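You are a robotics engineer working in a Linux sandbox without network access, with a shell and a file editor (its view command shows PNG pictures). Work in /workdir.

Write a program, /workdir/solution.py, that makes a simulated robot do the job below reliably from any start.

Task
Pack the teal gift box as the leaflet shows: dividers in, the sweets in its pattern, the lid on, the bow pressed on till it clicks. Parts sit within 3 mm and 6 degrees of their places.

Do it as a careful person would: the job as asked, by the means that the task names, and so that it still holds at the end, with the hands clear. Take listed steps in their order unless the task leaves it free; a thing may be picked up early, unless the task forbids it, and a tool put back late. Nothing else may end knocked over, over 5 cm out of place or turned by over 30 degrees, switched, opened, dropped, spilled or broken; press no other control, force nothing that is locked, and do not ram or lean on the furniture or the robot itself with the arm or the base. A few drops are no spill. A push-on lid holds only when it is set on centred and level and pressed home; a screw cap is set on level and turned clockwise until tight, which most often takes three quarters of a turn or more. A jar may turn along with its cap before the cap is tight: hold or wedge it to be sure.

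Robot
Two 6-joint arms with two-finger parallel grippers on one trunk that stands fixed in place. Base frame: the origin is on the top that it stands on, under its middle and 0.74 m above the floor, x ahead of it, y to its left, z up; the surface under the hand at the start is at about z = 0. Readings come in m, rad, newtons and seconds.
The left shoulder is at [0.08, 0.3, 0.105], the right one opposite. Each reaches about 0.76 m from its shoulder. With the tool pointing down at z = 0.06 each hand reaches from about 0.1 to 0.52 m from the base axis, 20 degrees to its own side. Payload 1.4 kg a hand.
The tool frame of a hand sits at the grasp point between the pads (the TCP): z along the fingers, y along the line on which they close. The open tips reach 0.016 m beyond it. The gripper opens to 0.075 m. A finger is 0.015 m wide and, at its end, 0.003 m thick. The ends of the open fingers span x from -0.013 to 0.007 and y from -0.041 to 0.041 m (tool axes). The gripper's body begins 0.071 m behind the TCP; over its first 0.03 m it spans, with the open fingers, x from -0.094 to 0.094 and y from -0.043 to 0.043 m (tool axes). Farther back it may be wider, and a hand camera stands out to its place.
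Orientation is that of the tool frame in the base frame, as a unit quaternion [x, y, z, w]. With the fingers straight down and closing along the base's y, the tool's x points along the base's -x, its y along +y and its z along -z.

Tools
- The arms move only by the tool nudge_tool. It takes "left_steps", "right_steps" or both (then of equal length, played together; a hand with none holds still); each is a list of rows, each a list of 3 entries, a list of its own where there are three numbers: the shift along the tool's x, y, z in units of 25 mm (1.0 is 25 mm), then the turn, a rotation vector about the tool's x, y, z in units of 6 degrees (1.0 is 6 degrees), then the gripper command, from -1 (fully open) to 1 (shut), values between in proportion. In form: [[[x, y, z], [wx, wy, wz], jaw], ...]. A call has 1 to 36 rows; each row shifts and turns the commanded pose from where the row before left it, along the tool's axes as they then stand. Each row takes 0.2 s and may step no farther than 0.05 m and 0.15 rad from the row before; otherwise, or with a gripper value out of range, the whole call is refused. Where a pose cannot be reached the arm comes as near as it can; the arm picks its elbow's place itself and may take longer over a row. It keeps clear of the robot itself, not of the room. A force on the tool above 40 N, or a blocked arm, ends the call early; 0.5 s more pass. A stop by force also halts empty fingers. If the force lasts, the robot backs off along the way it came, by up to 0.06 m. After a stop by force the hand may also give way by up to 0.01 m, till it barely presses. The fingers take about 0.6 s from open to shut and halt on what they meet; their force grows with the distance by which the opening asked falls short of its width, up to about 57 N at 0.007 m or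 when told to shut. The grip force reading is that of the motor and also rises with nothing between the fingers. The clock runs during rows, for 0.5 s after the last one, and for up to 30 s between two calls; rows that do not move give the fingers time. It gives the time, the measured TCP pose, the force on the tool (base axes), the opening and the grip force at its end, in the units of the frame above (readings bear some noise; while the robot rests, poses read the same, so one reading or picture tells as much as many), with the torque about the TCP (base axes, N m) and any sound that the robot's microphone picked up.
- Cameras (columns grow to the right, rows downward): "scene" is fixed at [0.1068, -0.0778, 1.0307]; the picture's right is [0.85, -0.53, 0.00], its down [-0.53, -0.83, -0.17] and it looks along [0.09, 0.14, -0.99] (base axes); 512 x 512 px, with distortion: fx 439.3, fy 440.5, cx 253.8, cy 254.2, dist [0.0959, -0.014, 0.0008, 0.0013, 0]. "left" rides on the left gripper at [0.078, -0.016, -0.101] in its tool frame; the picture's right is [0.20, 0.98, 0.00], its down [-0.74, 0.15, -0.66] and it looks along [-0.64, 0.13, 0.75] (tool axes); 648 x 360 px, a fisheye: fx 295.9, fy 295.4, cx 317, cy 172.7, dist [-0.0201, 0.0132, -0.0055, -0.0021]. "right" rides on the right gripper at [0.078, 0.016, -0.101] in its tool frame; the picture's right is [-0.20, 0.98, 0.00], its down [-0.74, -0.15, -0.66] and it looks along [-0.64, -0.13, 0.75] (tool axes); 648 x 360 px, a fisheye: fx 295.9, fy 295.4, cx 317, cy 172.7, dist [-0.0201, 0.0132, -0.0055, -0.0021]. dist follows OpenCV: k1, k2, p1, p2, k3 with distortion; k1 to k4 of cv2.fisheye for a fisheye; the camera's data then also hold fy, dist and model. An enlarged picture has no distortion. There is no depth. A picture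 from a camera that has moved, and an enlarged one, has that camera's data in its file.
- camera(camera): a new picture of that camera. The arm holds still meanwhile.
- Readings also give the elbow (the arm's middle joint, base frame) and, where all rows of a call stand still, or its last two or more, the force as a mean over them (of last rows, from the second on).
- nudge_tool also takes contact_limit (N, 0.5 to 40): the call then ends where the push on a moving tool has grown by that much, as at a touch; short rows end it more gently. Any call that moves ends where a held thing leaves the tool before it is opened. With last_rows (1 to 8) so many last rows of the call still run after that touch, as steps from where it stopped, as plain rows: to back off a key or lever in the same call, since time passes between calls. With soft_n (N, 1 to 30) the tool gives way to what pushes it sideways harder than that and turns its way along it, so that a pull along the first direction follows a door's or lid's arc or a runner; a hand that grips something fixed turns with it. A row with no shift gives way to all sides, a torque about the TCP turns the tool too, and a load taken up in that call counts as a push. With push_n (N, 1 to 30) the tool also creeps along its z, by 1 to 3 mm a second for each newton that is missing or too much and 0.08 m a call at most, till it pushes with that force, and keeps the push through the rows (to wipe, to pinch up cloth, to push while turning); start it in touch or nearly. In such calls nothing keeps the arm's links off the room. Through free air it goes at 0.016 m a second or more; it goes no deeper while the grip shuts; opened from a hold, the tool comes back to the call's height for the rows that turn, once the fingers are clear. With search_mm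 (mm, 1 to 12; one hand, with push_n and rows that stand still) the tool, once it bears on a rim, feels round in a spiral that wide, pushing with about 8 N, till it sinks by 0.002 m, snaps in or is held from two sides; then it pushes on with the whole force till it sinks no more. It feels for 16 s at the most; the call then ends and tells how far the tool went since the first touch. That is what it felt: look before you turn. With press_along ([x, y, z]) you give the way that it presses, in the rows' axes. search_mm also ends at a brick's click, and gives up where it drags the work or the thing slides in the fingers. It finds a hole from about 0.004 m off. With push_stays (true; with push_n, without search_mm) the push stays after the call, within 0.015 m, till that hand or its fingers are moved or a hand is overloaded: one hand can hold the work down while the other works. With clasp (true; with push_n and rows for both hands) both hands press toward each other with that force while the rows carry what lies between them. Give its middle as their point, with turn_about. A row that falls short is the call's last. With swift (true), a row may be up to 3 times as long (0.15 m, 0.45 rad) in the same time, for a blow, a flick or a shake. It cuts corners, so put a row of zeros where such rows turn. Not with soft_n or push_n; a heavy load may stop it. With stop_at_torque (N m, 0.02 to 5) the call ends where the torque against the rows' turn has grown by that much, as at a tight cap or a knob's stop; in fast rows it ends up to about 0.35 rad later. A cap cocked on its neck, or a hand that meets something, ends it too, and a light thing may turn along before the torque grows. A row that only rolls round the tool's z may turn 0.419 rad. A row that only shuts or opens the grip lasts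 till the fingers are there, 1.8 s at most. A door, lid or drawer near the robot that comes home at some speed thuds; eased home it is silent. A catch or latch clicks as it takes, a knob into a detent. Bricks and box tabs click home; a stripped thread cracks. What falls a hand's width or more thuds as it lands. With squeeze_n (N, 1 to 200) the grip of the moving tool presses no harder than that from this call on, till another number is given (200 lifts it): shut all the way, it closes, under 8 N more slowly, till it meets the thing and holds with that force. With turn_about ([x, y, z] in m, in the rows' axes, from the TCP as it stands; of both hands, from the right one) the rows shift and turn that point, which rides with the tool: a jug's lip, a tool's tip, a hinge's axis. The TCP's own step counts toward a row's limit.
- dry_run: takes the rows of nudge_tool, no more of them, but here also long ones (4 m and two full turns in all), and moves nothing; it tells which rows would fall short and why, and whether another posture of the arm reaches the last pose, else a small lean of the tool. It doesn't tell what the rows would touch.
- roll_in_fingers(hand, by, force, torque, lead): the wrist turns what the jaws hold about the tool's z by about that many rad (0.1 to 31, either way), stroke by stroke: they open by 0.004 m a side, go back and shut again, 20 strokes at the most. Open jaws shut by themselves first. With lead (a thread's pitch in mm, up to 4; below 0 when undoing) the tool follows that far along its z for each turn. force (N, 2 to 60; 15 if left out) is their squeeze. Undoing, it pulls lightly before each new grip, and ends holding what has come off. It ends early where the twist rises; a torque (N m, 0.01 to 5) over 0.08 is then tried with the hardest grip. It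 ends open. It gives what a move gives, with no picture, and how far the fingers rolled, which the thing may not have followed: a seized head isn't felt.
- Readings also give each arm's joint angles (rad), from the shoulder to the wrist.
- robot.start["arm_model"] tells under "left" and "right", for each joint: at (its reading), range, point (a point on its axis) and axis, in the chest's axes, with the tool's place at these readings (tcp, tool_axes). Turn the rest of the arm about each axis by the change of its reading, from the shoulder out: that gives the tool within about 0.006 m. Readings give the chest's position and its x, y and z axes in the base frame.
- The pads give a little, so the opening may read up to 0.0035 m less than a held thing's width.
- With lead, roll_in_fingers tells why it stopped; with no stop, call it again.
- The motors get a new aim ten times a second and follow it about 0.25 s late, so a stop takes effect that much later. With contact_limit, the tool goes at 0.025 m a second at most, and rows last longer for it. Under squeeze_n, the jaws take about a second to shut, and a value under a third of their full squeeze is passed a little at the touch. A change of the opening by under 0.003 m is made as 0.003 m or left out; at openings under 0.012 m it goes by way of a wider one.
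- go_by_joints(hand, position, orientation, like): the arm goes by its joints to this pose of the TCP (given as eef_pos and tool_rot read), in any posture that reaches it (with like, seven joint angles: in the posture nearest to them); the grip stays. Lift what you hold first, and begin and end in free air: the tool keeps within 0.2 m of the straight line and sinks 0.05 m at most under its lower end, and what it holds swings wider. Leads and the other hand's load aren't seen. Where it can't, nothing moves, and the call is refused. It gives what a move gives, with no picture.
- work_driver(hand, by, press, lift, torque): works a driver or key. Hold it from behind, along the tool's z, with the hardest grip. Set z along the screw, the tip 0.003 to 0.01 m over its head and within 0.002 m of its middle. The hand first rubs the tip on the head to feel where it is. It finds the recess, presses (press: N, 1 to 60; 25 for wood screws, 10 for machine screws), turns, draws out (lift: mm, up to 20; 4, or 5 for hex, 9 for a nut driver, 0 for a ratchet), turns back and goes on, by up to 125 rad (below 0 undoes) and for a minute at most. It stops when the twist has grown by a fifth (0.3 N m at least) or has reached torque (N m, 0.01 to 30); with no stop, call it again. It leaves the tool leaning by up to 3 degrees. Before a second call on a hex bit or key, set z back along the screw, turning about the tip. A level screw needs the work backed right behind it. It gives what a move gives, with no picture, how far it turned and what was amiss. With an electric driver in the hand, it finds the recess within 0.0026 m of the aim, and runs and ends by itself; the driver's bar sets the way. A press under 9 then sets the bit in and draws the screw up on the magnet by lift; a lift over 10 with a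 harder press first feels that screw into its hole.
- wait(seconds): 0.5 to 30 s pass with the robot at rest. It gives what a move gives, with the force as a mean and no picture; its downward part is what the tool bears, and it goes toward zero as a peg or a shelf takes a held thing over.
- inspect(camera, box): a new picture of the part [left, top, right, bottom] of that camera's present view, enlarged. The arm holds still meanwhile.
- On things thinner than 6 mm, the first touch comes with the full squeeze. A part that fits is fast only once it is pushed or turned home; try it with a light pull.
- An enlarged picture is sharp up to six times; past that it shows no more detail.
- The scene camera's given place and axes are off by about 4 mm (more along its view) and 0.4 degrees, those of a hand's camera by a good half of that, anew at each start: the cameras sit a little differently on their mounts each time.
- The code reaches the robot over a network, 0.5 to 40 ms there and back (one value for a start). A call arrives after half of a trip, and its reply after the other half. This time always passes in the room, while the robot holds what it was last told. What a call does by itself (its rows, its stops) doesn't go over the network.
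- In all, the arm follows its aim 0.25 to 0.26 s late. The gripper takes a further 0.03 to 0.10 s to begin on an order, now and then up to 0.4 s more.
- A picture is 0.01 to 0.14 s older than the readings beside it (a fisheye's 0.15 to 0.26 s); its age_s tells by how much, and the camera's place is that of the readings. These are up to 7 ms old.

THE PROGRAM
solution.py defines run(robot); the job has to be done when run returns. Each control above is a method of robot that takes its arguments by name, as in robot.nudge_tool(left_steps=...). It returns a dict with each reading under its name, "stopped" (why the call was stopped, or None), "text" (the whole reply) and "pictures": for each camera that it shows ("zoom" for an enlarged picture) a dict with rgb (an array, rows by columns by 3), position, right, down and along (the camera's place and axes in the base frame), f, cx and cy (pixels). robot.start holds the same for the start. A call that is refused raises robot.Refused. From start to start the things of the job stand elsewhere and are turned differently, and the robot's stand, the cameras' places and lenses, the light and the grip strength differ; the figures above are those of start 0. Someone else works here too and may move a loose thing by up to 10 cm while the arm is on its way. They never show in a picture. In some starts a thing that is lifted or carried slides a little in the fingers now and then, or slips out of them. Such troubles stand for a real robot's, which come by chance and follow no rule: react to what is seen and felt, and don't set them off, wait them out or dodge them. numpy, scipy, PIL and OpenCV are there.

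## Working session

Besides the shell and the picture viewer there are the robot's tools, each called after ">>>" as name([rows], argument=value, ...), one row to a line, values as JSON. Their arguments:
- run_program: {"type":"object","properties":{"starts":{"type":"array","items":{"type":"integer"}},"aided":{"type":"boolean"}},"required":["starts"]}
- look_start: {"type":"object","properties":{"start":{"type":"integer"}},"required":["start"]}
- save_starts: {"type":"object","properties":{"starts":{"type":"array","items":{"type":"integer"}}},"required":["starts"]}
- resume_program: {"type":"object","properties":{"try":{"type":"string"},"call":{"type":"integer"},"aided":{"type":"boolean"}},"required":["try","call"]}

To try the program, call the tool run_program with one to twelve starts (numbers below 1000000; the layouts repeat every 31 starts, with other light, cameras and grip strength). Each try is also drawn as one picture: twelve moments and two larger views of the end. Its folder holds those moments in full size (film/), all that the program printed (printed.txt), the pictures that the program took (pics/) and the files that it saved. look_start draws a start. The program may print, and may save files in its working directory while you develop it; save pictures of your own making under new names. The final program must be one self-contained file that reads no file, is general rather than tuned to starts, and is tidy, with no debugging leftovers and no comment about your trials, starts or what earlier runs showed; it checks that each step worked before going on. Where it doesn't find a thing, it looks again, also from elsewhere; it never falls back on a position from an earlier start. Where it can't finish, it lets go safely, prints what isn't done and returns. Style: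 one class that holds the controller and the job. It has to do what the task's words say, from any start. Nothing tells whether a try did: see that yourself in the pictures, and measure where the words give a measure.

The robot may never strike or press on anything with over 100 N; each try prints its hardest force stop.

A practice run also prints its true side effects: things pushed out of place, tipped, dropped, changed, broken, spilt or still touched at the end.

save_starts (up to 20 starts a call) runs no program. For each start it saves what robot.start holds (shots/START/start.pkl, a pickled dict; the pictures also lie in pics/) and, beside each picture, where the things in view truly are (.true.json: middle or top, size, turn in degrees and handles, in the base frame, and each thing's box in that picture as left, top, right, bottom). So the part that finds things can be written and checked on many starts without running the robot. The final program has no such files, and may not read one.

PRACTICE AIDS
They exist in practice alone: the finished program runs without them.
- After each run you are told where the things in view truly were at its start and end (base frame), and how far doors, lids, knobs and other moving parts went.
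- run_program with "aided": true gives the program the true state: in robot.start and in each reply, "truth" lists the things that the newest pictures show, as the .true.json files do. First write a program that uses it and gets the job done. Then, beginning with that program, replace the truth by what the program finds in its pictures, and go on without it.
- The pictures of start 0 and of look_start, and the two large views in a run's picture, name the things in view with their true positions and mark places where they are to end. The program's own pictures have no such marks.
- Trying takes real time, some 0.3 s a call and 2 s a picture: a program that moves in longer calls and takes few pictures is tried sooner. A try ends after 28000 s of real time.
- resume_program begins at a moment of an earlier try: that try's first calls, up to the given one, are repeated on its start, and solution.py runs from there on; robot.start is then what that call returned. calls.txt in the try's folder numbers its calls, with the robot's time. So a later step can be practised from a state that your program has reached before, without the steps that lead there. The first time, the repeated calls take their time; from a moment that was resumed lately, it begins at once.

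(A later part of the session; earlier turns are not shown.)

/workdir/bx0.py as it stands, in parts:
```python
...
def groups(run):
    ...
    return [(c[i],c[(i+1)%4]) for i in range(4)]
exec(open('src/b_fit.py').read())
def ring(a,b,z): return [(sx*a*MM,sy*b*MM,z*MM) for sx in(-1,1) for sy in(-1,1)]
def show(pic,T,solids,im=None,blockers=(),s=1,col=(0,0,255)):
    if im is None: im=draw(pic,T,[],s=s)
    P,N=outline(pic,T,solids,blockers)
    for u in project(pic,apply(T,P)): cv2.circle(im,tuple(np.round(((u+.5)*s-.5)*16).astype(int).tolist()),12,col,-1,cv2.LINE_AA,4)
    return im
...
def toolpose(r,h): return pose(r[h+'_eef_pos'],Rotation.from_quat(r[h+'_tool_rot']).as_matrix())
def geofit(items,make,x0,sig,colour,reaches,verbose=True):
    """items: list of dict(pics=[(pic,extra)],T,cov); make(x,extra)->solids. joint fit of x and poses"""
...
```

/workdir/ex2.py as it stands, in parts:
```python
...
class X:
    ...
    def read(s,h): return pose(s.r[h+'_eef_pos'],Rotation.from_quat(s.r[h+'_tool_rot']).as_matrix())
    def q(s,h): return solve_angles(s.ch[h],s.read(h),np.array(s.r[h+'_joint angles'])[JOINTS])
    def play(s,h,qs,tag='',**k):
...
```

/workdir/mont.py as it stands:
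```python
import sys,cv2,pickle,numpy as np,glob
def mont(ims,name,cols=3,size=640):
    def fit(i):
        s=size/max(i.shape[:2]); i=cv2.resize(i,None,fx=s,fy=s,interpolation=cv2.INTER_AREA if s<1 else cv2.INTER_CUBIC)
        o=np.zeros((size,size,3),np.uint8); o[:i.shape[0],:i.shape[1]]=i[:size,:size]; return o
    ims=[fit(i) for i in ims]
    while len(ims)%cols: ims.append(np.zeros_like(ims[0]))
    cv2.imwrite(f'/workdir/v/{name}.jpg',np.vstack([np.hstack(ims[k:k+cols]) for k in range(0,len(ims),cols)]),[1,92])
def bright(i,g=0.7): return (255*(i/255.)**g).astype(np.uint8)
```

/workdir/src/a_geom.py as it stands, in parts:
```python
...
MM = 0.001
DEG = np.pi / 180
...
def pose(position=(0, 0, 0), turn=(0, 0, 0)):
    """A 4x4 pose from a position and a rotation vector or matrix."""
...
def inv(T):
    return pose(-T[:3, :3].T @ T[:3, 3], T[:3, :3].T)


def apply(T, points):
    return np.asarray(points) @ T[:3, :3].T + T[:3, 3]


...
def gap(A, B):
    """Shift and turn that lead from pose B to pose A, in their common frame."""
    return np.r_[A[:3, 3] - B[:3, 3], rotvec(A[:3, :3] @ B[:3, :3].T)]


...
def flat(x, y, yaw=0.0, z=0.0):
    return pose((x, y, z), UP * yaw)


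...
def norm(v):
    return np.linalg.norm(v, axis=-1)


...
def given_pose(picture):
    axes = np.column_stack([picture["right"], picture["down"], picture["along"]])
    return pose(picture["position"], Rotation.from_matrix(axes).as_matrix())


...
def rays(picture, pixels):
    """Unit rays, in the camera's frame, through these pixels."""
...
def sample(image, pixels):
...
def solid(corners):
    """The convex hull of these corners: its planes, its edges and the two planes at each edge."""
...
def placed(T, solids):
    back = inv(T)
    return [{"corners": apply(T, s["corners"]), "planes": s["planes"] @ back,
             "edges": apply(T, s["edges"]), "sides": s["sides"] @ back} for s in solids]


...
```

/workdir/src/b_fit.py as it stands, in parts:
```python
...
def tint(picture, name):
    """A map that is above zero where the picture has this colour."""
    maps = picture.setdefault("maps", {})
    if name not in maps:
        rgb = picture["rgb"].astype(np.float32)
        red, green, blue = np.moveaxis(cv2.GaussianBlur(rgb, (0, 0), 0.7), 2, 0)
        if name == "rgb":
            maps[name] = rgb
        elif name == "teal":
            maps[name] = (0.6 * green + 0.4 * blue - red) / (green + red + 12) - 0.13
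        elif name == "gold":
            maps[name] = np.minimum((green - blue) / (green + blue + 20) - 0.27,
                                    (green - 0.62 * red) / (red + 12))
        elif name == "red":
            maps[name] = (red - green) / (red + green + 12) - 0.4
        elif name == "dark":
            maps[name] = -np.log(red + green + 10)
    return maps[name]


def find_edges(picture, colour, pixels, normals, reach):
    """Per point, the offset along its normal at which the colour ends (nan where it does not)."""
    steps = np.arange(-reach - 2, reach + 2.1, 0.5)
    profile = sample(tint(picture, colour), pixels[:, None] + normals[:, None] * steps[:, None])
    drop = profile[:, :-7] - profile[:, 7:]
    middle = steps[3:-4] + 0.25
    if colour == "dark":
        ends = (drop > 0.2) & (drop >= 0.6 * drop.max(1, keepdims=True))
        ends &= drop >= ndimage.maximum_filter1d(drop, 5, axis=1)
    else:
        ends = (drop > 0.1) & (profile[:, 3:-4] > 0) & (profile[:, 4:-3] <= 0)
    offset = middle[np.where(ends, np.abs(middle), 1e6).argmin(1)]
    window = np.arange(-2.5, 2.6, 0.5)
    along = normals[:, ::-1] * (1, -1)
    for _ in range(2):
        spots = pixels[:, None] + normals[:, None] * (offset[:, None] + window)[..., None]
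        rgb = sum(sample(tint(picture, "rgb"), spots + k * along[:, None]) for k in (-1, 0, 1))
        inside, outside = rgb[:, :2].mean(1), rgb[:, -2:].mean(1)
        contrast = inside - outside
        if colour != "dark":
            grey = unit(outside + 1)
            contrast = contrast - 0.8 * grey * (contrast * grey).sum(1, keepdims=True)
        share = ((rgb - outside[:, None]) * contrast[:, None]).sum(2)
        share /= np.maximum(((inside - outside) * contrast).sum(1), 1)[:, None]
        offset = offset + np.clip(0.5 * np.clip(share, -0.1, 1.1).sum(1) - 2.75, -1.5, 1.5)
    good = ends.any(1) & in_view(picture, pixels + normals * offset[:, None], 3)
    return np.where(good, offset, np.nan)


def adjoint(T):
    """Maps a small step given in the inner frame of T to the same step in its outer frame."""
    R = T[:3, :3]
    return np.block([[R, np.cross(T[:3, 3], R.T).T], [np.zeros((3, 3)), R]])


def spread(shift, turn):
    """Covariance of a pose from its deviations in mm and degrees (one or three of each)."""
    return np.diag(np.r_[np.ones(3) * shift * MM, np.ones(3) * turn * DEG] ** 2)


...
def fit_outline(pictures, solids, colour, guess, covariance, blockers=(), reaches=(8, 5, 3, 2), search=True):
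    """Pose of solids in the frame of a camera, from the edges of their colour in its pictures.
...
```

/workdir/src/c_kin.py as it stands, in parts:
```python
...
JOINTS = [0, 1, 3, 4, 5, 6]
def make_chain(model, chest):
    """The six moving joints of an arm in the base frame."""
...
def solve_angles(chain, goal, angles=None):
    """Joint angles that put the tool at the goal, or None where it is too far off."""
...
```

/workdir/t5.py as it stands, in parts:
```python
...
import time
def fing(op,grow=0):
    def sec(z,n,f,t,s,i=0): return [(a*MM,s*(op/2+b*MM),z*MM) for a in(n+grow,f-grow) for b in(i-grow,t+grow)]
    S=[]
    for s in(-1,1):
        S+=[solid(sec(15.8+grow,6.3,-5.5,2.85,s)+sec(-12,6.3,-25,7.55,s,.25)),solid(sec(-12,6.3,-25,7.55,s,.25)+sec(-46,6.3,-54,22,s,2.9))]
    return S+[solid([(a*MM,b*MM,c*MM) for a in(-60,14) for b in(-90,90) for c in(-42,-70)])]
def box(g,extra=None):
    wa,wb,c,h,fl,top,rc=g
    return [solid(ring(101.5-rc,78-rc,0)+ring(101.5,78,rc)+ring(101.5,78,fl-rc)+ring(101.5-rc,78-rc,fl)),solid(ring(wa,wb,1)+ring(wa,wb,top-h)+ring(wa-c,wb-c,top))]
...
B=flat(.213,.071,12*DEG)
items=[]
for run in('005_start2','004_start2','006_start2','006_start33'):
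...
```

```bash
cd /workdir; head -60 runs/009_start2/printed.txt | cut -c1-100
cat > t9.py <<'E'
exec(open('bx0.py').read());exec(open('src/c_kin.py').read())
src=open('t5.py').read();exec(src[src.index('def fing'):src.index('items=[]')])
np.set_printoptions(precision=1,suppress=True,linewidth=200,formatter={'float':lambda v:'%5.1f'%v})
am,log=pickle.load(open('runs/009_start2/log.pkl','rb'));h='left';ch=make_chain(am[h],pose((0,0,.105)))
g=[96.5,73,1.5,2.4,4.5,26,.5];ref=None;out=[]
for e in log:
    if e[0]=='go': tag=e[5];qc=e[4][-1];continue
    p=e[2];p['cx']-=.5;p['cy']-=.5
    tool=inv(given_pose(p))@toolpose(e[3],h);bl=placed(tool,fing(.075,3));T0=inv(given_pose(p))@B
    cov=adjoint(inv(T0))@spread(10,3)@adjoint(inv(T0)).T
    r=fit_outline([p],box(g),'teal',T0,cov,bl,reaches=(20,12,6,3,2,2))
    q=solve_angles(ch,toolpose(e[3],h),np.array(e[3][h+'_joint angles'])[JOINTS])
    if ref is None: ref=(r['pose'],q,inv(tool),qc);Bw=given_pose(p)@r['pose']
    true=Bw@inv(r['pose'])@inv(ref[2]);qt=solve_angles(ch,true,q)
    d=gap(true,toolpose(e[3],h))
    print('%-8s'%tag,'read',(q-ref[3])*1e3,'true-read',(qt-q)*1e3,'mm',d[:3]*1e3,'mrad',d[3:]*1e3,round(r['share'],2))
E
python t9.py
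```

```text
[  1.0   0.1   1.9   1.2   1.6   0.1]
go dt5.0 q-cmd [ -8.2  10.4  -9.0   7.0  -5.2  -4.7] mm [  1.5   0.2  -0.2] F [3.1, -2.9, 1.2]
fast3 dt3.1 q-cmd [ -1.4   1.6   3.8  -2.9   0.5  -3.3] mm [  0.2   0.7  -1.3] F [-0.9, -0.1, -0.9]
fast3 dt3.1 q-cmd [ -2.0   1.5   5.0  -3.9   1.2  -0.7] mm [  0.4   0.8  -1.6] F [0.2, 1.1, -1.7]
fast3 dt3.6 q-cmd [ -4.0   0.3   4.8  -4.6  -1.8  -3.7] mm [  0.6   0.7  -1.2] F [-0.9, 0.6, -0.5]
fast3 dt3.3 q-cmd [ -0.6  -1.1   3.5  -2.0  -0.0  -3.0] mm [ -0.0   0.6  -0.5] F [-0.9, 1.1, -1.3]
fast3 dt3.2 q-cmd [ -3.2  -4.5  10.0  -3.7  -1.9  -1.9] mm [ -0.5   1.9  -1.2] F [-1.6, 1.7, -0.9]
fast2 dt3.1 q-cmd [  0.6  -0.9   5.5  -3.8  -0.7   2.6] mm [ -0.6   0.3  -1.1] F [-0.6, -0.6, -0.4]
fast2 dt3.2 q-cmd [ -3.1   0.4   1.9  -3.9   2.3  -0.4] mm [  1.2   0.3  -0.7] F [0.5, -0.1, -0.9]
fast2 dt3.3 q-cmd [ -2.4   1.7   3.0  -1.5  -0.4  -1.5] mm [  0.2   0.8  -1.1] F [-1.0, 0.4, -0.7]
fast2 dt3.2 q-cmd [  2.5  -0.0   2.1  -4.9   0.0  -0.5] mm [ -0.2  -0.8  -0.6] F [1.6, -2.2, 0.4]
fast2 dt3.1 q-cmd [  0.9   2.2   1.8  -0.1   1.5   0.6] mm [ -0.3   0.4  -0.9] F [-1.0, 1.7, -2.6]
slow dt3.6 q-cmd [ -1.5  -2.2   5.9  -2.4  -0.3  -0.7] mm [ -0.3   1.1  -0.8] F [0.0, -0.3, 0.4]
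slow dt3.7 q-cmd [ -1.8  -1.6   7.3  -7.1  -0.4   0.0] mm [  0.1   0.6  -1.4] F [-0.7, 0.5, 0.4]
slow dt3.6 q-cmd [ -2.5  -1.5   5.7  -2.4  -0.7   1.3] mm [ -0.2   1.1  -0.9] F [-0.6, -0.4, 0.2]
slow dt3.5 q-cmd [  0.6  -0.1   5.5  -6.8  -0.3   0.2] mm [ -0.1  -0.2  -1.4] F [-0.2, 1.4, 0.2]
slow dt3.6 q-cmd [ -1.4   0.5   4.5  -2.6  -1.6  -2.3] mm [ -0.2   0.7  -1.1] F [-1.1, 0.4, -1.1]
short dt2.1 q-cmd [ -3.4  -0.0   4.5  -0.1  -3.8  -1.8] mm [ -0.5   1.2  -0.9] F [-1.9, 1.0, -0.9]
short dt2.1 q-cmd [ -0.1   0.2   5.8  -3.5   0.5   2.9] mm [ -0.4   0.6  -1.5] F [0.7, -0.1, -0.9]
short dt2.2 q-cmd [  1.6   2.8   1.8  -2.5   3.3   1.6] mm [  0.1   0.0  -1.1] F [1.8, -3.3, 1.3]
short dt2.1 q-cmd [ -0.6   2.7   1.7   0.6   0.1   3.4] mm [ -0.4   0.6  -0.9] F [-0.3, 1.0, -0.5]
short dt2.2 q-cmd [ -1.7   1.9   4.9  -3.0  -0.9   3.5] mm [ -0.3   0.6  -1.6] F [-0.3, 1.0, -0.9]
home dt3.1 q-cmd [  1.1   1.4   1.6  -4.0  -1.7   0.1] mm [ -0.2  -0.7  -0.8] F [-0.3, -0.5, 0.0]
j0 3.0 dt1.2 q-cmd [ -6.6   1.6   0.5  -3.2  -1.7   1.6] mm [  1.4   0.1  -0.6] F [0.0, 0.5, -0.5]
j0 1.5 dt1.2 q-cmd [  1.8   1.5   0.7  -3.2  -1.7   0.9] mm [ -0.4  -0.9  -0.6] F [-1.8, 1.0, -0.9]
j0 0.0 dt1.2 q-cmd [  4.1   0.7   2.4  -4.1  -1.7  -1.3] mm [ -0.9  -0.9  -0.8] F [-0.8, -1.2, 0.2]
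j0 -1.0 dt1.2 q-cmd [  3.1   1.4   1.1  -3.6  -1.7  -0.5] mm [ -0.6  -1.0  -0.7] F [-0.4, -0.4, 0.5]
j0 -1.5 dt1.2 q-cmd [  2.1   0.7   1.5  -3.3  -1.7  -1.6] mm [ -0.4  -0.7  -0.6] F [-0.8, -1.2, 0.3]
j0 -2.0 dt1.2 q-cmd [  2.2   2.1   0.8  -3.9  -1.7  -1.5] mm [ -0.3  -1.0  -0.8] F [0.2, -0.5, 0.3]
j0 -3.0 dt1.1 q-cmd [  2.8   1.3   1.7  -4.0  -1.7  -1.0] mm [ -0.5  -0.9  -0.8] F [0.6, -1.6, -0.5]
j0 0.0 dt1.2 q-cmd [-11.0   1.7   0.9  -3.6  -1.7  -3.1] mm [  2.5   0.9  -0.7] F [1.3, 0.4, 0.1]
j0 1.0 dt1.2 q-cmd [ -9.8   1.3   0.4  -1.0  -2.8  -1.7] mm [  1.8   1.0  -0.4] F [0.6, 0.7, -0.5]
j0 1.5 dt1.2 q-cmd [ -8.2   0.1   1.8  -4.7  -0.6  -2.0] mm [  2.0   0.5  -0.6] F [0.4, 0.4, 0.7]
j0 2.0 dt1.1 q-cmd [ -9.7   1.8   0.7  -3.6  -1.7  -1.6] mm [  2.2   0.6  -0.7] F [1.0, -0.3, 0.2]
home dt3.2 q-cmd [ -2.4  -1.6   4.5  -1.2  -1.1   1.1] mm [ -0.2   1.0  -0.6] F [0.0, -0.2, -1.1]
j1 3.0 dt1.3 q-cmd [ -1.7 -10.2   3.6   1.1  -0.2  -0.0] mm [ -0.2   1.1   1.7] F [-1.2, 1.4, 0.2]
j1 0.0 dt1.1 q-cmd [ -0.4  10.0   4.6  -0.2   0.4   1.3] mm [ -0.7   1.3  -3.2] F [-0.5, -0.9, -1.2]
j1 -1.0 dt1.2 q-cmd [ -1.7  10.4   4.0  -0.8  -1.1   0.0] mm [ -0.4   1.1  -3.2] F [0.3, -0.4, -0.8]
j1 -2.0 dt1.2 q-cmd [ -0.5  11.2   3.4  -2.3   0.2   1.2] mm [ -0.2   0.5  -3.4] F [0.8, -1.1, -0.5]
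j1 -3.0 dt1.2 q-cmd [ -1.9   9.3   3.6  -2.0   1.5   1.6] mm [  0.2   0.9  -3.0] F [0.8, -0.2, -1.9]
j1 0.0 dt1.1 q-cmd [ -0.3  -7.1   4.1  -1.5   0.4   1.4] mm [ -0.3   0.6   0.7] F [-1.5, 2.1, -0.4]
j1 1.0 dt1.2 q-cmd [ -0.1 -10.5   3.4  -1.1   2.3   1.6] mm [  0.0   0.6   1.6] F [-0.3, 1.8, -0.1]
j1 2.0 dt1.2 q-cmd [  0.9 -10.6   4.8  -2.1  -0.6  -0.1] mm [ -0.6   0.3   1.3] F [-0.7, 0.5, 0.3]
home dt3.2 q-cmd [ -1.3   0.4   5.5  -4.2  -1.1  -2.2] mm [ -0.1   0.6  -1.4] F [-0.7, 0.5, -1.6]
j2 3.0 dt1.2 q-cmd [ -1.5  -0.2  -4.7  -3.1  -1.4  -2.5] mm [  1.3  -1.6   0.8] F [0.2, -1.5, 0.7]
j2 0.0 dt1.2 q-cmd [ -2.6   0.1  10.7   2.5  -1.2  -0.9] mm [ -1.6   3.3  -2.1] F [-1.3, 1.6, -2.0]
j2 -1.0 dt1.1 q-cmd [ -1.0  -0.1   8.4   1.0   1.1   0.7] mm [ -1.1   2.4  -1.7] F [0.0, -1.1, -0.4]
j2 -2.0 dt1.2 q-cmd [ -2.5  -0.1   7.2   0.5  -0.4  -0.7] mm [ -0.7   2.1  -1.5] F [-1.0, -0.2, -1.0
j2 -3.0 dt1.2 q-cmd [  1.4  -0.1   8.5  -0.4   1.5   0.4] mm [ -1.3   1.8  -1.8] F [0.3, 1.2, 0.1]
j2 0.0 dt1.2 q-cmd [ -0.5  -1.0  -6.6   0.4  -0.2  -1.5] mm [  1.1  -1.4   1.6] F [2.5, -1.6, 0.9]
j2 1.0 dt1.2 q-cmd [  0.7   0.7  -4.7   3.0   0.8  -0.2] mm [  0.3  -0.5   0.9] F [1.1, -2.1, 2.1]
j2 2.0 dt1.1 q-cmd [  0.5   1.4  -8.4   3.8   0.0  -0.5] mm [  0.7  -1.3   1.5] F [0.5, -1.7, 2.1]
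home dt3.2 q-cmd [ -0.1  -2.3   5.2  -1.2  -1.1  -1.1] mm [ -0.7   0.9  -0.6] F [-1.3, 1.7, -0.4]
j3 3.0 dt1.2 q-cmd [ -1.0  -2.9   5.3  -8.8  -0.6  -1.9] mm [  0.5  -0.4  -0.8] F [0.2, -1.4, 0.0]
j3 0.0 dt1.2 q-cmd [ -1.4  -2.8   6.3   5.4  -0.8  -2.3] mm [ -1.4   2.7  -0.4] F [-0.7, 1.6, -0.8]
j3 -1.0 dt1.2 q-cmd [ -0.3  -3.7   6.8   4.4   0.0  -1.2] mm [ -1.5   2.5  -0.4] F [0.2, -0.3, -0.7]
j3 -2.0 dt1.2 q-cmd [ -0.6  -1.9   4.9  10.2   1.1  -1.5] mm [ -1.8   3.4  -0.2] F [-0.8, 0.9, -0.6]
j3 -3.0 dt1.2 q-cmd [ -0.8  -4.2   6.2   6.1  -0.4  -1.7] mm [ -1.6   2.7  -0.1] F [0.6, 0.9, -0.8]
j3 0.0 dt1.2 q-cmd [  0.3  -3.1   5.8  -7.2   0.4  -0.7] mm [  0.1  -0.1  -0.8] F [-1.4, 0.5, -0.9]
j3 1.0 dt1.1 q-cmd [ -0.3  -3.3   5.6  -5.3  -0.4  -3.1] mm [ -0.0   0.3  -0.6] F [-0.7, 2.4, -0.6]
home     read [  1.1   1.4   1.6  -4.0  -1.7   0.1] true-read [  0.0   0.0   0.0   0.0   0.0   0.0] mm [ -0.0   0.0  -0.0] mrad [ -0.0  -0.0   0.0] 1.0
j0 3.0   read [ 20.4   1.6   0.5  -3.2  -1.7   1.6] true-read [ -3.4  -0.3   1.1  -1.3   0.7   0.6] mm [  0.8   0.5  -0.2] mrad [ -0.1  -0.9   4.0] 1.0
j0 1.5   read [ 15.3   1.5   0.7  -3.2  -1.7   0.9] true-read [  1.8  -0.2   0.8  -1.2   0.8   1.3] mm [ -0.3  -0.3  -0.2] mrad [ -0.1  -1.1  -0.5] 1.0
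j0 -1.0  read [ -5.9   1.4   1.1  -3.6  -1.7  -0.5] true-read [  1.9  -1.5   1.7  -1.4  -0.3   0.4] mm [ -0.5  -0.2  -0.1] mrad [ -1.1  -0.4  -1.5] 1.0
j0 -1.5  read [-11.4   0.7   1.5  -3.3  -1.7  -1.6] true-read [  2.4  -0.8   1.6  -1.8   0.3   1.8] mm [ -0.5  -0.4  -0.2] mrad [ -0.7  -0.8  -0.6] 1.0
j0 -2.0  read [-15.8   2.1   0.8  -3.9  -1.7  -1.5] true-read [  1.7  -1.6   1.5  -0.3  -0.7   0.9] mm [ -0.7  -0.1   0.0] mrad [ -0.7   0.4  -0.8] 0.99
j0 -3.0  read [-24.2   1.3   1.7  -4.0  -1.7  -1.0] true-read [  1.8  -1.0   1.2  -0.6  -1.0   0.1] mm [ -0.6  -0.2  -0.0] mrad [ -0.9   0.6  -1.8] 1.0
j0 1.0   read [ -0.8   1.3   0.4  -1.0  -2.8  -1.7] true-read [ -3.2  -1.2   2.5  -3.9   1.1   0.4] mm [  1.0   0.3  -0.4] mrad [ -1.6  -2.4   3.7] 1.0
j0 1.5   read [  5.3   0.1   1.8  -4.7  -0.6  -2.0] true-read [ -4.0  -0.4   1.3  -0.5  -0.7   1.0] mm [  0.6   0.6  -0.2] mrad [ -0.0   0.7   5.1] 1.0
j0 2.0   read [  8.3   1.8   0.7  -3.6  -1.7  -1.6] true-read [ -2.7  -1.4   1.7  -1.2   0.8   1.0] mm [  0.5   0.5  -0.1] mrad [ -0.2  -1.1   3.7] 1.0
home     read [ -2.4  -1.6   4.5  -1.2  -1.1   1.1] true-read [  1.5  -1.0   1.4  -1.1   1.0   1.4] mm [ -0.3  -0.1  -0.1] mrad [ -0.1  -1.3  -0.1] 1.0
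j1 3.0   read [ -1.7  25.8   3.6   1.1  -0.2  -0.0] true-read [  1.3  -6.0   6.1  -6.3   0.4   3.4] mm [ -0.4  -0.1  -0.2] mrad [ -4.9  -3.8   2.1] 1.0
j1 -1.0  read [ -1.7  -1.6   4.0  -0.8  -1.1   0.0] true-read [  0.8  -1.6   2.2  -1.7   1.1   2.6] mm [ -0.2   0.1  -0.2] mrad [ -0.4  -1.6   1.7] 0.99
j1 -2.0  read [ -0.5 -12.8   3.4  -2.3   0.2   1.2] true-read [ -0.6   0.1   0.4   0.5  -0.2   1.1] mm [ -0.1   0.2  -0.1] mrad [  0.7   0.8   1.7] 1.0
j1 -3.0  read [ -1.9 -26.7   3.6  -2.0   1.5   1.6] true-read [  1.2   0.4   0.6   1.1  -1.0   0.9] mm [ -0.7   0.1  -0.2] mrad [  1.2   2.0  -0.3] 1.0
j1 1.0   read [ -0.1   1.5   3.4  -1.1   2.3   1.6] true-read [ -0.3  -3.3   2.9  -1.8  -1.8   1.5] mm [ -0.4   0.1   0.1] mrad [ -2.8   0.3   1.8] 1.0
j1 2.0   read [  0.9  13.4   4.8  -2.1  -0.6  -0.1] true-read [ -1.7  -1.7   1.4  -0.9   0.7   2.9] mm [  0.3   0.3   0.1] mrad [ -0.6  -1.3   4.5] 0.99
home     read [ -1.3   0.4   5.5  -4.2  -1.1  -2.2] true-read [ -0.0  -3.1   3.2  -3.2  -0.3   0.8] mm [ -0.1   0.0  -0.1] mrad [ -2.8  -1.5   0.8] 0.99
j2 3.0   read [ -1.5  -0.2  28.3  -3.1  -1.4  -2.5] true-read [  1.5  -4.1   3.7  -4.1   0.8   4.9] mm [ -0.3  -0.3  -0.0] mrad [ -3.2  -3.3   3.3] 0.99
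j2 -1.0  read [ -1.0  -0.1  -2.6   1.0   1.1   0.7] true-read [ -1.2   0.1   0.9  -0.4  -1.9  -1.0] mm [ -0.1   0.2  -0.2] mrad [ -0.5   1.9   0.2] 1.0
j2 -2.0  read [ -2.5  -0.1 -14.8   0.5  -0.4  -0.7] true-read [  0.6   0.2   0.5   1.5   0.5   0.5] mm [ -0.4   0.4  -0.1] mrad [  2.1   0.8  -0.0] 1.0
j2 -3.0  read [  1.4  -0.1 -24.5  -0.4   1.5   0.4] true-read [ -3.3  -0.4   0.7   1.8  -1.0  -0.7] mm [  0.3   0.9   0.0] mrad [  1.2   2.0   2.5] 1.0
j2 1.0   read [  0.7   0.7   6.3   3.0   0.8  -0.2] true-read [ -0.8  -5.8   6.2  -4.8  -0.0   2.3] mm [ -0.2   0.5  -0.2] mrad [ -3.7  -2.4   3.1] 1.0
j2 2.0   read [  0.5   1.4  13.6   3.8   0.0  -0.5] true-read [  0.5 -10.3   9.9  -8.3   1.5   3.8] mm [ -0.3   0.5  -0.1] mrad [ -6.5  -6.1   3.3] 0.99
home     read [ -0.1  -2.3   5.2  -1.2  -1.1  -1.1] true-read [  0.1  -1.9   2.3  -2.6   0.1   0.7] mm [ -0.0  -0.0  -0.2] mrad [ -1.8  -1.3   0.6] 1.0
j3 3.0   read [ -1.0  -2.9   5.3  13.7  -0.6  -1.9] true-read [  2.1  -5.3   5.9  -6.5   0.2   3.8] mm [ -0.5  -0.4  -0.3] mrad [ -4.8  -3.5   1.7] 0.99
j3 -1.0  read [ -0.3  -3.7   6.8  -3.1   0.0  -1.2] true-read [  0.7  -2.0   1.9   0.1  -0.4   2.1] mm [ -0.5   0.2   0.1] mrad [ -0.3   0.3   1.4] 1.0
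j3 -2.0  read [ -0.6  -1.9   4.9  -4.8   1.1  -1.5] true-read [  0.7  -1.9   1.8   0.3  -1.6   2.1] mm [ -0.7   0.2   0.1] mrad [ -0.7   1.4   1.5] 1.0
j3 -3.0  read [ -0.8  -4.2   6.2 -16.4  -0.4  -1.7] true-read [  0.3  -0.0   1.0   1.0  -0.2   1.6] mm [ -0.4   0.4  -0.2] mrad [  1.6   1.2   1.4] 1.0
j3 1.0   read [ -0.3  -3.3   5.6   2.2  -0.4  -3.1] true-read [  0.4  -2.0   2.2  -2.8  -0.3   3.9] mm [ -0.2  -0.3  -0.1] mrad [ -2.2  -1.2   3.5] 1.0
j3 2.0   read [ -0.1  -4.4   6.4   2.5  -0.4  -2.9] true-read [  0.2  -0.4   1.0  -1.9  -0.3   3.6] mm [ -0.1  -0.3  -0.2] mrad [ -1.3  -0.5   3.4] 1.0
home     read [ -0.3  -1.2   7.8  -2.1  -0.4  -3.1] true-read [  0.5  -2.4   2.4  -2.7  -0.8   2.6] mm [ -0.3  -0.2  -0.1] mrad [ -2.7  -0.8   2.1] 0.99
j4 3.0   read [ -0.1  -0.7   7.0  -2.1   6.8  -1.0] true-read [  0.8  -4.5   4.6  -3.9  -1.3   1.3] mm [ -0.5  -0.0  -0.1] mrad [ -3.8  -1.0   0.5] 0.99
j4 -1.0  read [  0.4  -2.7   8.5  -3.7   3.4  -0.5] true-read [ -0.0  -2.1   2.5  -1.9   0.7   1.3] mm [ -0.1   0.2  -0.1] mrad [ -0.9  -1.4   1.3] 0.99
j4 -2.0  read [  0.0  -2.3   9.0  -4.4  -3.8  -0.9] true-read [ -0.4  -1.2   0.5  -0.4   0.3   0.2] mm [  0.1   0.1   0.1] mrad [ -0.7  -0.8   0.6] 0.99
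j4 -3.0  read [  2.5  -2.1   8.4  -4.0  -3.8  -0.3] true-read [ -2.9  -0.7   0.2   0.0   0.2  -0.2] mm [  0.6   0.4   0.1] mrad [ -0.2  -0.4   2.6] 0.99
j4 1.0   read [ -1.6  -2.3   7.2  -3.2  -1.1  -2.5] true-read [  1.0  -1.0   2.0  -1.2  -1.8   1.8] mm [ -0.6  -0.1  -0.2] mrad [ -1.2   1.3   0.9] 0.99
j4 2.0   read [ -0.4  -1.5   6.5  -1.8   5.1  -1.4] true-read [ -0.0  -1.2   1.9  -1.9  -2.0   0.9] mm [ -0.3  -0.2  -0.2] mrad [ -2.1   1.1   0.9] 0.99
home     read [ -1.2  -2.1   4.1   1.4  -2.1  -4.0] true-read [ -1.1  -3.9   3.6  -2.8   0.2  -0.4] mm [  0.1   0.4   0.0] mrad [ -2.5  -1.9   0.7] 1.0
j5 3.0   read [ -1.7  -1.9   2.5   3.9  -0.5  21.5] true-read [ -0.9  -0.8   1.7  -2.5  -1.1  -0.8] mm [  0.2  -0.1  -0.3] mrad [ -2.0   0.0   0.1] 1.0
j5 -1.0  read [ -2.0  -1.0   3.1   2.4  -0.4  -3.0] true-read [ -0.2  -4.2   3.4  -3.1  -0.8   2.9] mm [ -0.3  -0.0   0.1] mrad [ -3.7  -1.4   3.1] 0.99
j5 -2.0  read [ -0.3  -2.5   4.0   1.3   0.7 -12.0] true-read [ -2.6  -2.4   2.2  -1.9  -2.7   0.8] mm [  0.1   0.2   0.0] mrad [ -3.3   1.1   3.4] 1.0
j5 -3.0  read [ -0.5  -2.2   3.6   1.3   0.7 -21.1] true-read [ -1.9  -3.7   3.4  -2.7  -2.1   1.2] mm [ -0.1   0.2   0.0] mrad [ -3.7   0.1   3.2] 1.0
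j5 1.0   read [ -2.4  -3.0   4.4   0.3  -1.1  -0.7] true-read [ -1.0   0.3  -0.6   0.8  -1.6  -2.0] mm [  0.1   0.1   0.1] mrad [ -0.4   1.6  -1.0] 1.0
j5 2.0   read [ -2.3  -3.2   4.2   0.7  -1.1  10.1] true-read [  0.6  -2.1   1.9  -1.4   0.5   2.4] mm [ -0.2   0.0   0.0] mrad [ -1.1  -1.3   1.8] 1.0
home     read [ -3.3  -1.2   4.8  -0.2  -2.1  -6.1] true-read [  2.0  -3.0   2.8  -1.4   1.3   2.1] mm [ -0.5   0.1   0.0] mrad [ -0.7  -2.0   0.1] 0.99
```

```bash
cd /workdir
df -h /workdir | tail -1; du -sh runs/*; ls runs/009_start2 runs/009_start2/pics | head -20; head -5 runs/009_start2/calls.txt | cut -c1-200; python -c "
import pickle;s=pickle.load(open('shots/0/start.pkl','rb'));print(list(s));print(s['text'][-600:]);print({k:v for k,v in s['pictures']['scene'].items() if k!='rgb'})"
python - <<'E'
import cv2,pickle,numpy as np
am,log=pickle.load(open('/workdir/runs/009_start2/log.pkl','rb'))
p=[e for e in log if e[0]=='pic'][0][2]
import glob
f=sorted(glob.glob('/workdir/runs/009_start2/pics/*zoom*.png'))[0];print(f,np.abs(cv2.imread(f)[...,::-1].astype(int)-p['rgb']).max(),p['f'])
E
```

```text
/dev/vda        252G  2.0G   80G   3% /
7.2M	runs/003_start2
21M	runs/004_start2
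60M	runs/005_start2
184M	runs/006_start2
187M	runs/006_start33
36M	runs/007_start2
4.1M	runs/008_start2
85M	runs/009_start2
runs/009_start2:
calls.txt
film
film.png
log.pkl
pics
printed.txt
solution.py

runs/009_start2/pics:
000_left.json
000_left.png
000_right.json
000_right.png
000_scene.json
000_scene.png
033_zoom.json
033_zoom.png
035_zoom.json
035_zoom.png
1 5.0 s nudge_tool
2 8.1 s nudge_tool
3 11.2 s nudge_tool
4 14.8 s nudge_tool
5 18.1 s nudge_tool
['stopped', 'text', 't', 'left_eef_pos', 'left_tool_rot', 'left_force', 'left_wrist_torque', 'left_opening', 'left_grip_force', 'left_joint angles', 'left_elbow', 'right_eef_pos', 'right_tool_rot', 'right_force', 'right_wrist_torque', 'right_opening', 'right_grip_force', 'right_joint angles', 'right_elbow', 'chest position', 'chest axes', 'pictures', 'arm_model']
e: [-0.5, 0.2, 0.3]
left_wrist_torque: [0.0, 0.0, 0.0]
left_opening: 0.0749
left_grip_force: 0.0
left_joint angles: [0.007, 0.442, 0.0, 1.342, 1.374, 1.562, 0.01]
left_elbow: [0.193, 0.2991, 0.344]
right_eef_pos: [0.3974, -0.2958, 0.1184]
right_tool_rot: [0.003, 1.0, 0.003, -0.015]
right_force: [-0.1, 0.1, -0.7]
right_wrist_torque: [0.0, -0.04, -0.03]
right_opening: 0.0749
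right_grip_force: 0.1
right_joint angles: [0.007, 0.459, 0.0, 1.29, 1.422, 1.566, 0.012]
right_elbow: [0.197, -0.2989, 0.342]
chest position: [-0.0, 0.0, 0.105]
chest axes: [[1.0, 0.0, 0.0], [0.0, 1.0, 0.0], [0.0, 0.0, 1.0]]
{'position': array([ 0.1068, -0.0778,  1.0307]), 'right': array([ 0.8462, -0.5329,  0.    ]), 'down': array([-0.5252, -0.8339, -0.1694]), 'along': array([ 0.0903,  0.1434, -0.9855]), 'f': 439.3, 'cx': 253.8, 'cy': 254.2, 'fy': 440.5, 'dist': array([ 0.0959, -0.014 ,  0.0008,  0.0013,  0.    ]), 'model': 'radial', 'age_s': 0.125}
/workdir/runs/009_start2/pics/033_zoom.png 0 325.1
```

```bash
cd /workdir; rm -f runs/009_start2/log.pkl; python - <<'E'
s=open('src/b_fit.py').read()
s=s.replace('''            maps[name] = -np.log(red + green + 10)
''','''            maps[name] = -np.log(red + green + 10)
        elif name == "rough":
            shade = np.log(red + green + blue + 60)
            grain = np.abs(shade - cv2.GaussianBlur(shade, (0, 0), 1.5))
            maps[name] = 0.25 * np.log(cv2.GaussianBlur(grain, (0, 0), 1.5) + 0.006)
''')
s=s.replace('''    profile = sample(tint(picture, colour), pixels[:, None] + normals[:, None] * steps[:, None])
    drop = profile[:, :-7] - profile[:, 7:]
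    middle = steps[3:-4] + 0.25
    if colour == "dark":
''','''    spots = pixels[:, None] + normals[:, None] * steps[:, None]
    along = normals[:, ::-1] * (1, -1)
    if colour == "rough":
        return find_borders(picture, pixels, normals, reach)
    profile = sample(tint(picture, colour), spots)
    drop = profile[:, :-7] - profile[:, 7:]
    middle = steps[3:-4] + 0.25
    if colour == "dark":
''')
s=s.replace('''    along = normals[:, ::-1] * (1, -1)
    for _ in range(2):''','''    for _ in range(2):''')
s=s.replace('''def adjoint(T):''','''def find_borders(picture, pixels, normals, reach):
    """Like find_edges for a thing of any colour: the nearest sharp step with a smooth outside."""
    steps = np.arange(-reach - 1.5, reach + 8.1, 0.5)
    spots = pixels[:, None] + normals[:, None] * steps[:, None]
    along = normals[:, None, ::-1] * (1, -1)
    shade = np.log(sum(sample(tint(picture, "rgb"), spots + k * along) for k in (-1, 0, 1)) + 60)
    slope = norm(shade[:, 4:] - shade[:, :-4])
    peak = slope[:, 1:-13]
    outside = np.max([slope[:, 7 + k:slope.shape[1] - 7 + k] for k in range(8)], axis=0)
    ends = (peak > 0.07) & (peak >= slope[:, :-14]) & (peak > slope[:, 2:-12]) & (outside < 0.4 * peak)
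    bend = np.minimum(slope[:, :-14] - 2 * peak + slope[:, 2:-12], -1e-6)
    middle = steps[3:-15] + np.where(ends, 0.25 * (slope[:, :-14] - slope[:, 2:-12]) / bend, 0)
    best = np.where(ends, np.abs(middle), 1e6).argmin(1)
    return np.where(ends.any(1), middle[np.arange(len(best)), best], np.nan)


def adjoint(T):''')
s=s.replace('''    if colour != "dark":
        shade = np.clip(shade, -0.1, 0.1) * 2''','''    if colour not in ("dark", "rough"):
        shade = np.clip(shade, -0.1, 0.1) * 2''')
open('src/b_fit.py','w').write(s)
E
cat > src/d_parts.py <<'E'


# ---------------------------------------------------------------- the parts and the hand

def slab(*levels):
    """A solid through level rectangles, each given as half length, half width and height in mm."""
    return solid([(i * a * MM, j * b * MM, z * MM) for a, b, z in levels for i in (-1, 1) for j in (-1, 1)])


def lathe(levels, sides=20):
    """A round solid through level circles, each given as radius and height in mm."""
    turns = np.arange(sides) * 2 * np.pi / sides
    return solid([(r * MM * np.cos(a), r * MM * np.sin(a), z * MM) for r, z in levels for a in turns])


def upright(profile, thickness):
    """A plate that stands on the x axis, from the corners (x, z) of its face in mm."""
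    return solid([(x * MM, side * thickness / 2 * MM, z * MM) for x, z in profile for side in (-1, 1)])


def divider_shape(half, notches, notched_up):
    """A divider, with its origin in the middle of its lower edge."""
    cuts = [-half] + [x + side * 1.9 for x in notches for side in (-1, 1)] + [half]
    pieces = [[(-half + 1.2, 0), (half - 1.2, 0), (half, 1.2), (half, 9), (-half, 9), (-half, 1.2)]]
    for a, b in zip(cuts[::2], cuts[1::2]):
        bevels = [(1.2, 16.8) if abs(x) == half else (1.7, 15.0) for x in (a, b)]
        pieces.append([(a, 8), (b, 8), (b, bevels[1][1]), (b - bevels[1][0], 18),
                       (a + bevels[0][0], 18), (a, bevels[0][1])])
    return [upright([(x, z if notched_up else 18 - z) for x, z in piece], 3.0) for piece in pieces]


def finger_shapes(opening, margin=0.0):
    """Both fingers in the tool frame, grown by a margin in mm."""
    levels = [(15.8 + margin, -5.5, 0.0, 2.85), (-12, -25, 0.25, 7.55), (-38, -47, 2.3, 18.4)]
    if margin:
        levels.append((-50, -57, 3.2, 23.0))
    return [solid([(x * MM, side * (opening / 2 + y * MM), z * MM) for z, back, inner, outer in pair
                   for x in (6.3 + margin, back - margin) for y in (inner - margin, outer + margin)])
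            for pair in zip(levels, levels[1:]) for side in (-1, 1)]


PALM = placed(pose((-0.023, 0, 0)), [slab((37, 90, -42), (37, 90, -70)), slab((37, 50, -70), (37, 50, -200))])
BOX = [slab((101, 77.5, 0), (101.5, 78, 0.5), (101.5, 78, 4), (101, 77.5, 4.5)),
       slab((96.5, 73.1, 1), (96.5, 73.1, 23.6), (95, 71.55, 26))]
DIVIDERS = {"long": divider_shape(92.0, (-47, 0, 47), True), "short": divider_shape(68.5, (-23.5, 23.5), False)}
E
cat > t10.py <<'E'
exec(open('bx0.py').read());exec(open('src/c_kin.py').read());exec(open('src/d_parts.py').read())
from mont import *
import time
G=groups('005_start2')[1]
def blk(g,h): return placed(inv(given_pose(g[0][2]))@toolpose(g[0][3],h),finger_shapes(g[0][3][h+'_opening'],3)+PALM)
def sweet(x,e=None):
    R,zc,rb,rt,zt,sq=x
    return [lathe([(R*np.cos(a),zc+R*sq*np.sin(a)) for a in np.radians([-20,0,15,30,45,60,75,86])],24),lathe([(rb,0),(rt,zt)],24)]
x0=[14.5,14.5,12.5,16,16,1]
S=sweet(x0);items=[]
for g in G[7:9]:
    bl=blk(g,'right');cam=given_pose(g[0][2])
    for e in g: e[2]['bl']=bl
    for k,c in((2,(.324,-.228)),(3,(.384,-.218))):
        W=flat(*c,0,.004);T0=inv(cam)@W;A=adjoint(inv(T0));cov=A@spread(5,1.5)@A.T
        p=g[k][2];m=rays(p,np.array([[360,340],[335,320],[385,400],[370,440]][len(items)])*648/640);T0[:3,3]+=m*norm(apply(T0,[0,0,.013]))-apply(T0,[0,0,.013])
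        t=time.time();r=fit_outline([g[1][2],p],S,'rough',T0,spread(3,(1,1,.01)),bl,reaches=(5,3,2,2));print(r['share'],r['count'],gap(cam@r['pose'],W)[:3]*1e3,time.time()-t)
        items.append(dict(pics=[(p,None)],T=r['pose'],cov=spread(1.5,(1,1,.01))))
x=geofit(items,sweet,x0,[.5,1,2,.05,2,.1],'rough',[3,3,2,2,2])
ims=[show(it['pics'][0][0],it['T'],sweet(x),blockers=it['pics'][0][0]['bl']) for it in items]
for g,k,cs in((G[4],2,[(.32,.321)]),(G[4],3,[(.32,.321)])):
    bl=blk(g,'left');cam=given_pose(g[0][2]);W=flat(*cs[0],-87*DEG,.008);T0=inv(cam)@W;A=adjoint(inv(T0));cov=A@spread(6,2)@A.T
    r=fit_outline([e[2] for e in g[1:]],DIVIDERS['long'],'gold',T0,cov,bl,reaches=(5,3,2,2));print(r['share'],r['count'],gap(cam@r['pose'],W)[:3]*1e3)
    ims.append(show(g[k][2],r['pose'],DIVIDERS['long']))
mont(ims,'a',3,640)
E
python t10.py
```

```text
0.375 69 [ 1.56  2.79 -0.94] 0.07986807823181152
0.6280487804878049 103 [ 3.65  2.43 -1.42] 0.06196165084838867
0.37850467289719625 81 [2.91 3.89 8.17] 0.08094644546508789
0.19402985074626866 26 [ 6.46 10.76 23.91] 0.05514812469482422
3 [14.49 14.53 12.49 16.   16.    1.  ] med 2.357
3 [14.48 14.56 12.48 16.   16.01  1.  ] med 2.324
2 [14.47 14.59 12.47 16.   16.04  1.  ] med 1.666
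2 [14.46 14.61 12.45 16.   16.06  1.01] med 1.724
2 [14.44 14.64 12.44 16.   16.07  1.01] med 1.651
sd [0.08 0.15 0.08 0.04 0.18 0.02]
0.6681222707423581 306 [-3.03  2.84  2.71]
0.6681222707423581 306 [-3.03  2.84  2.71]
```

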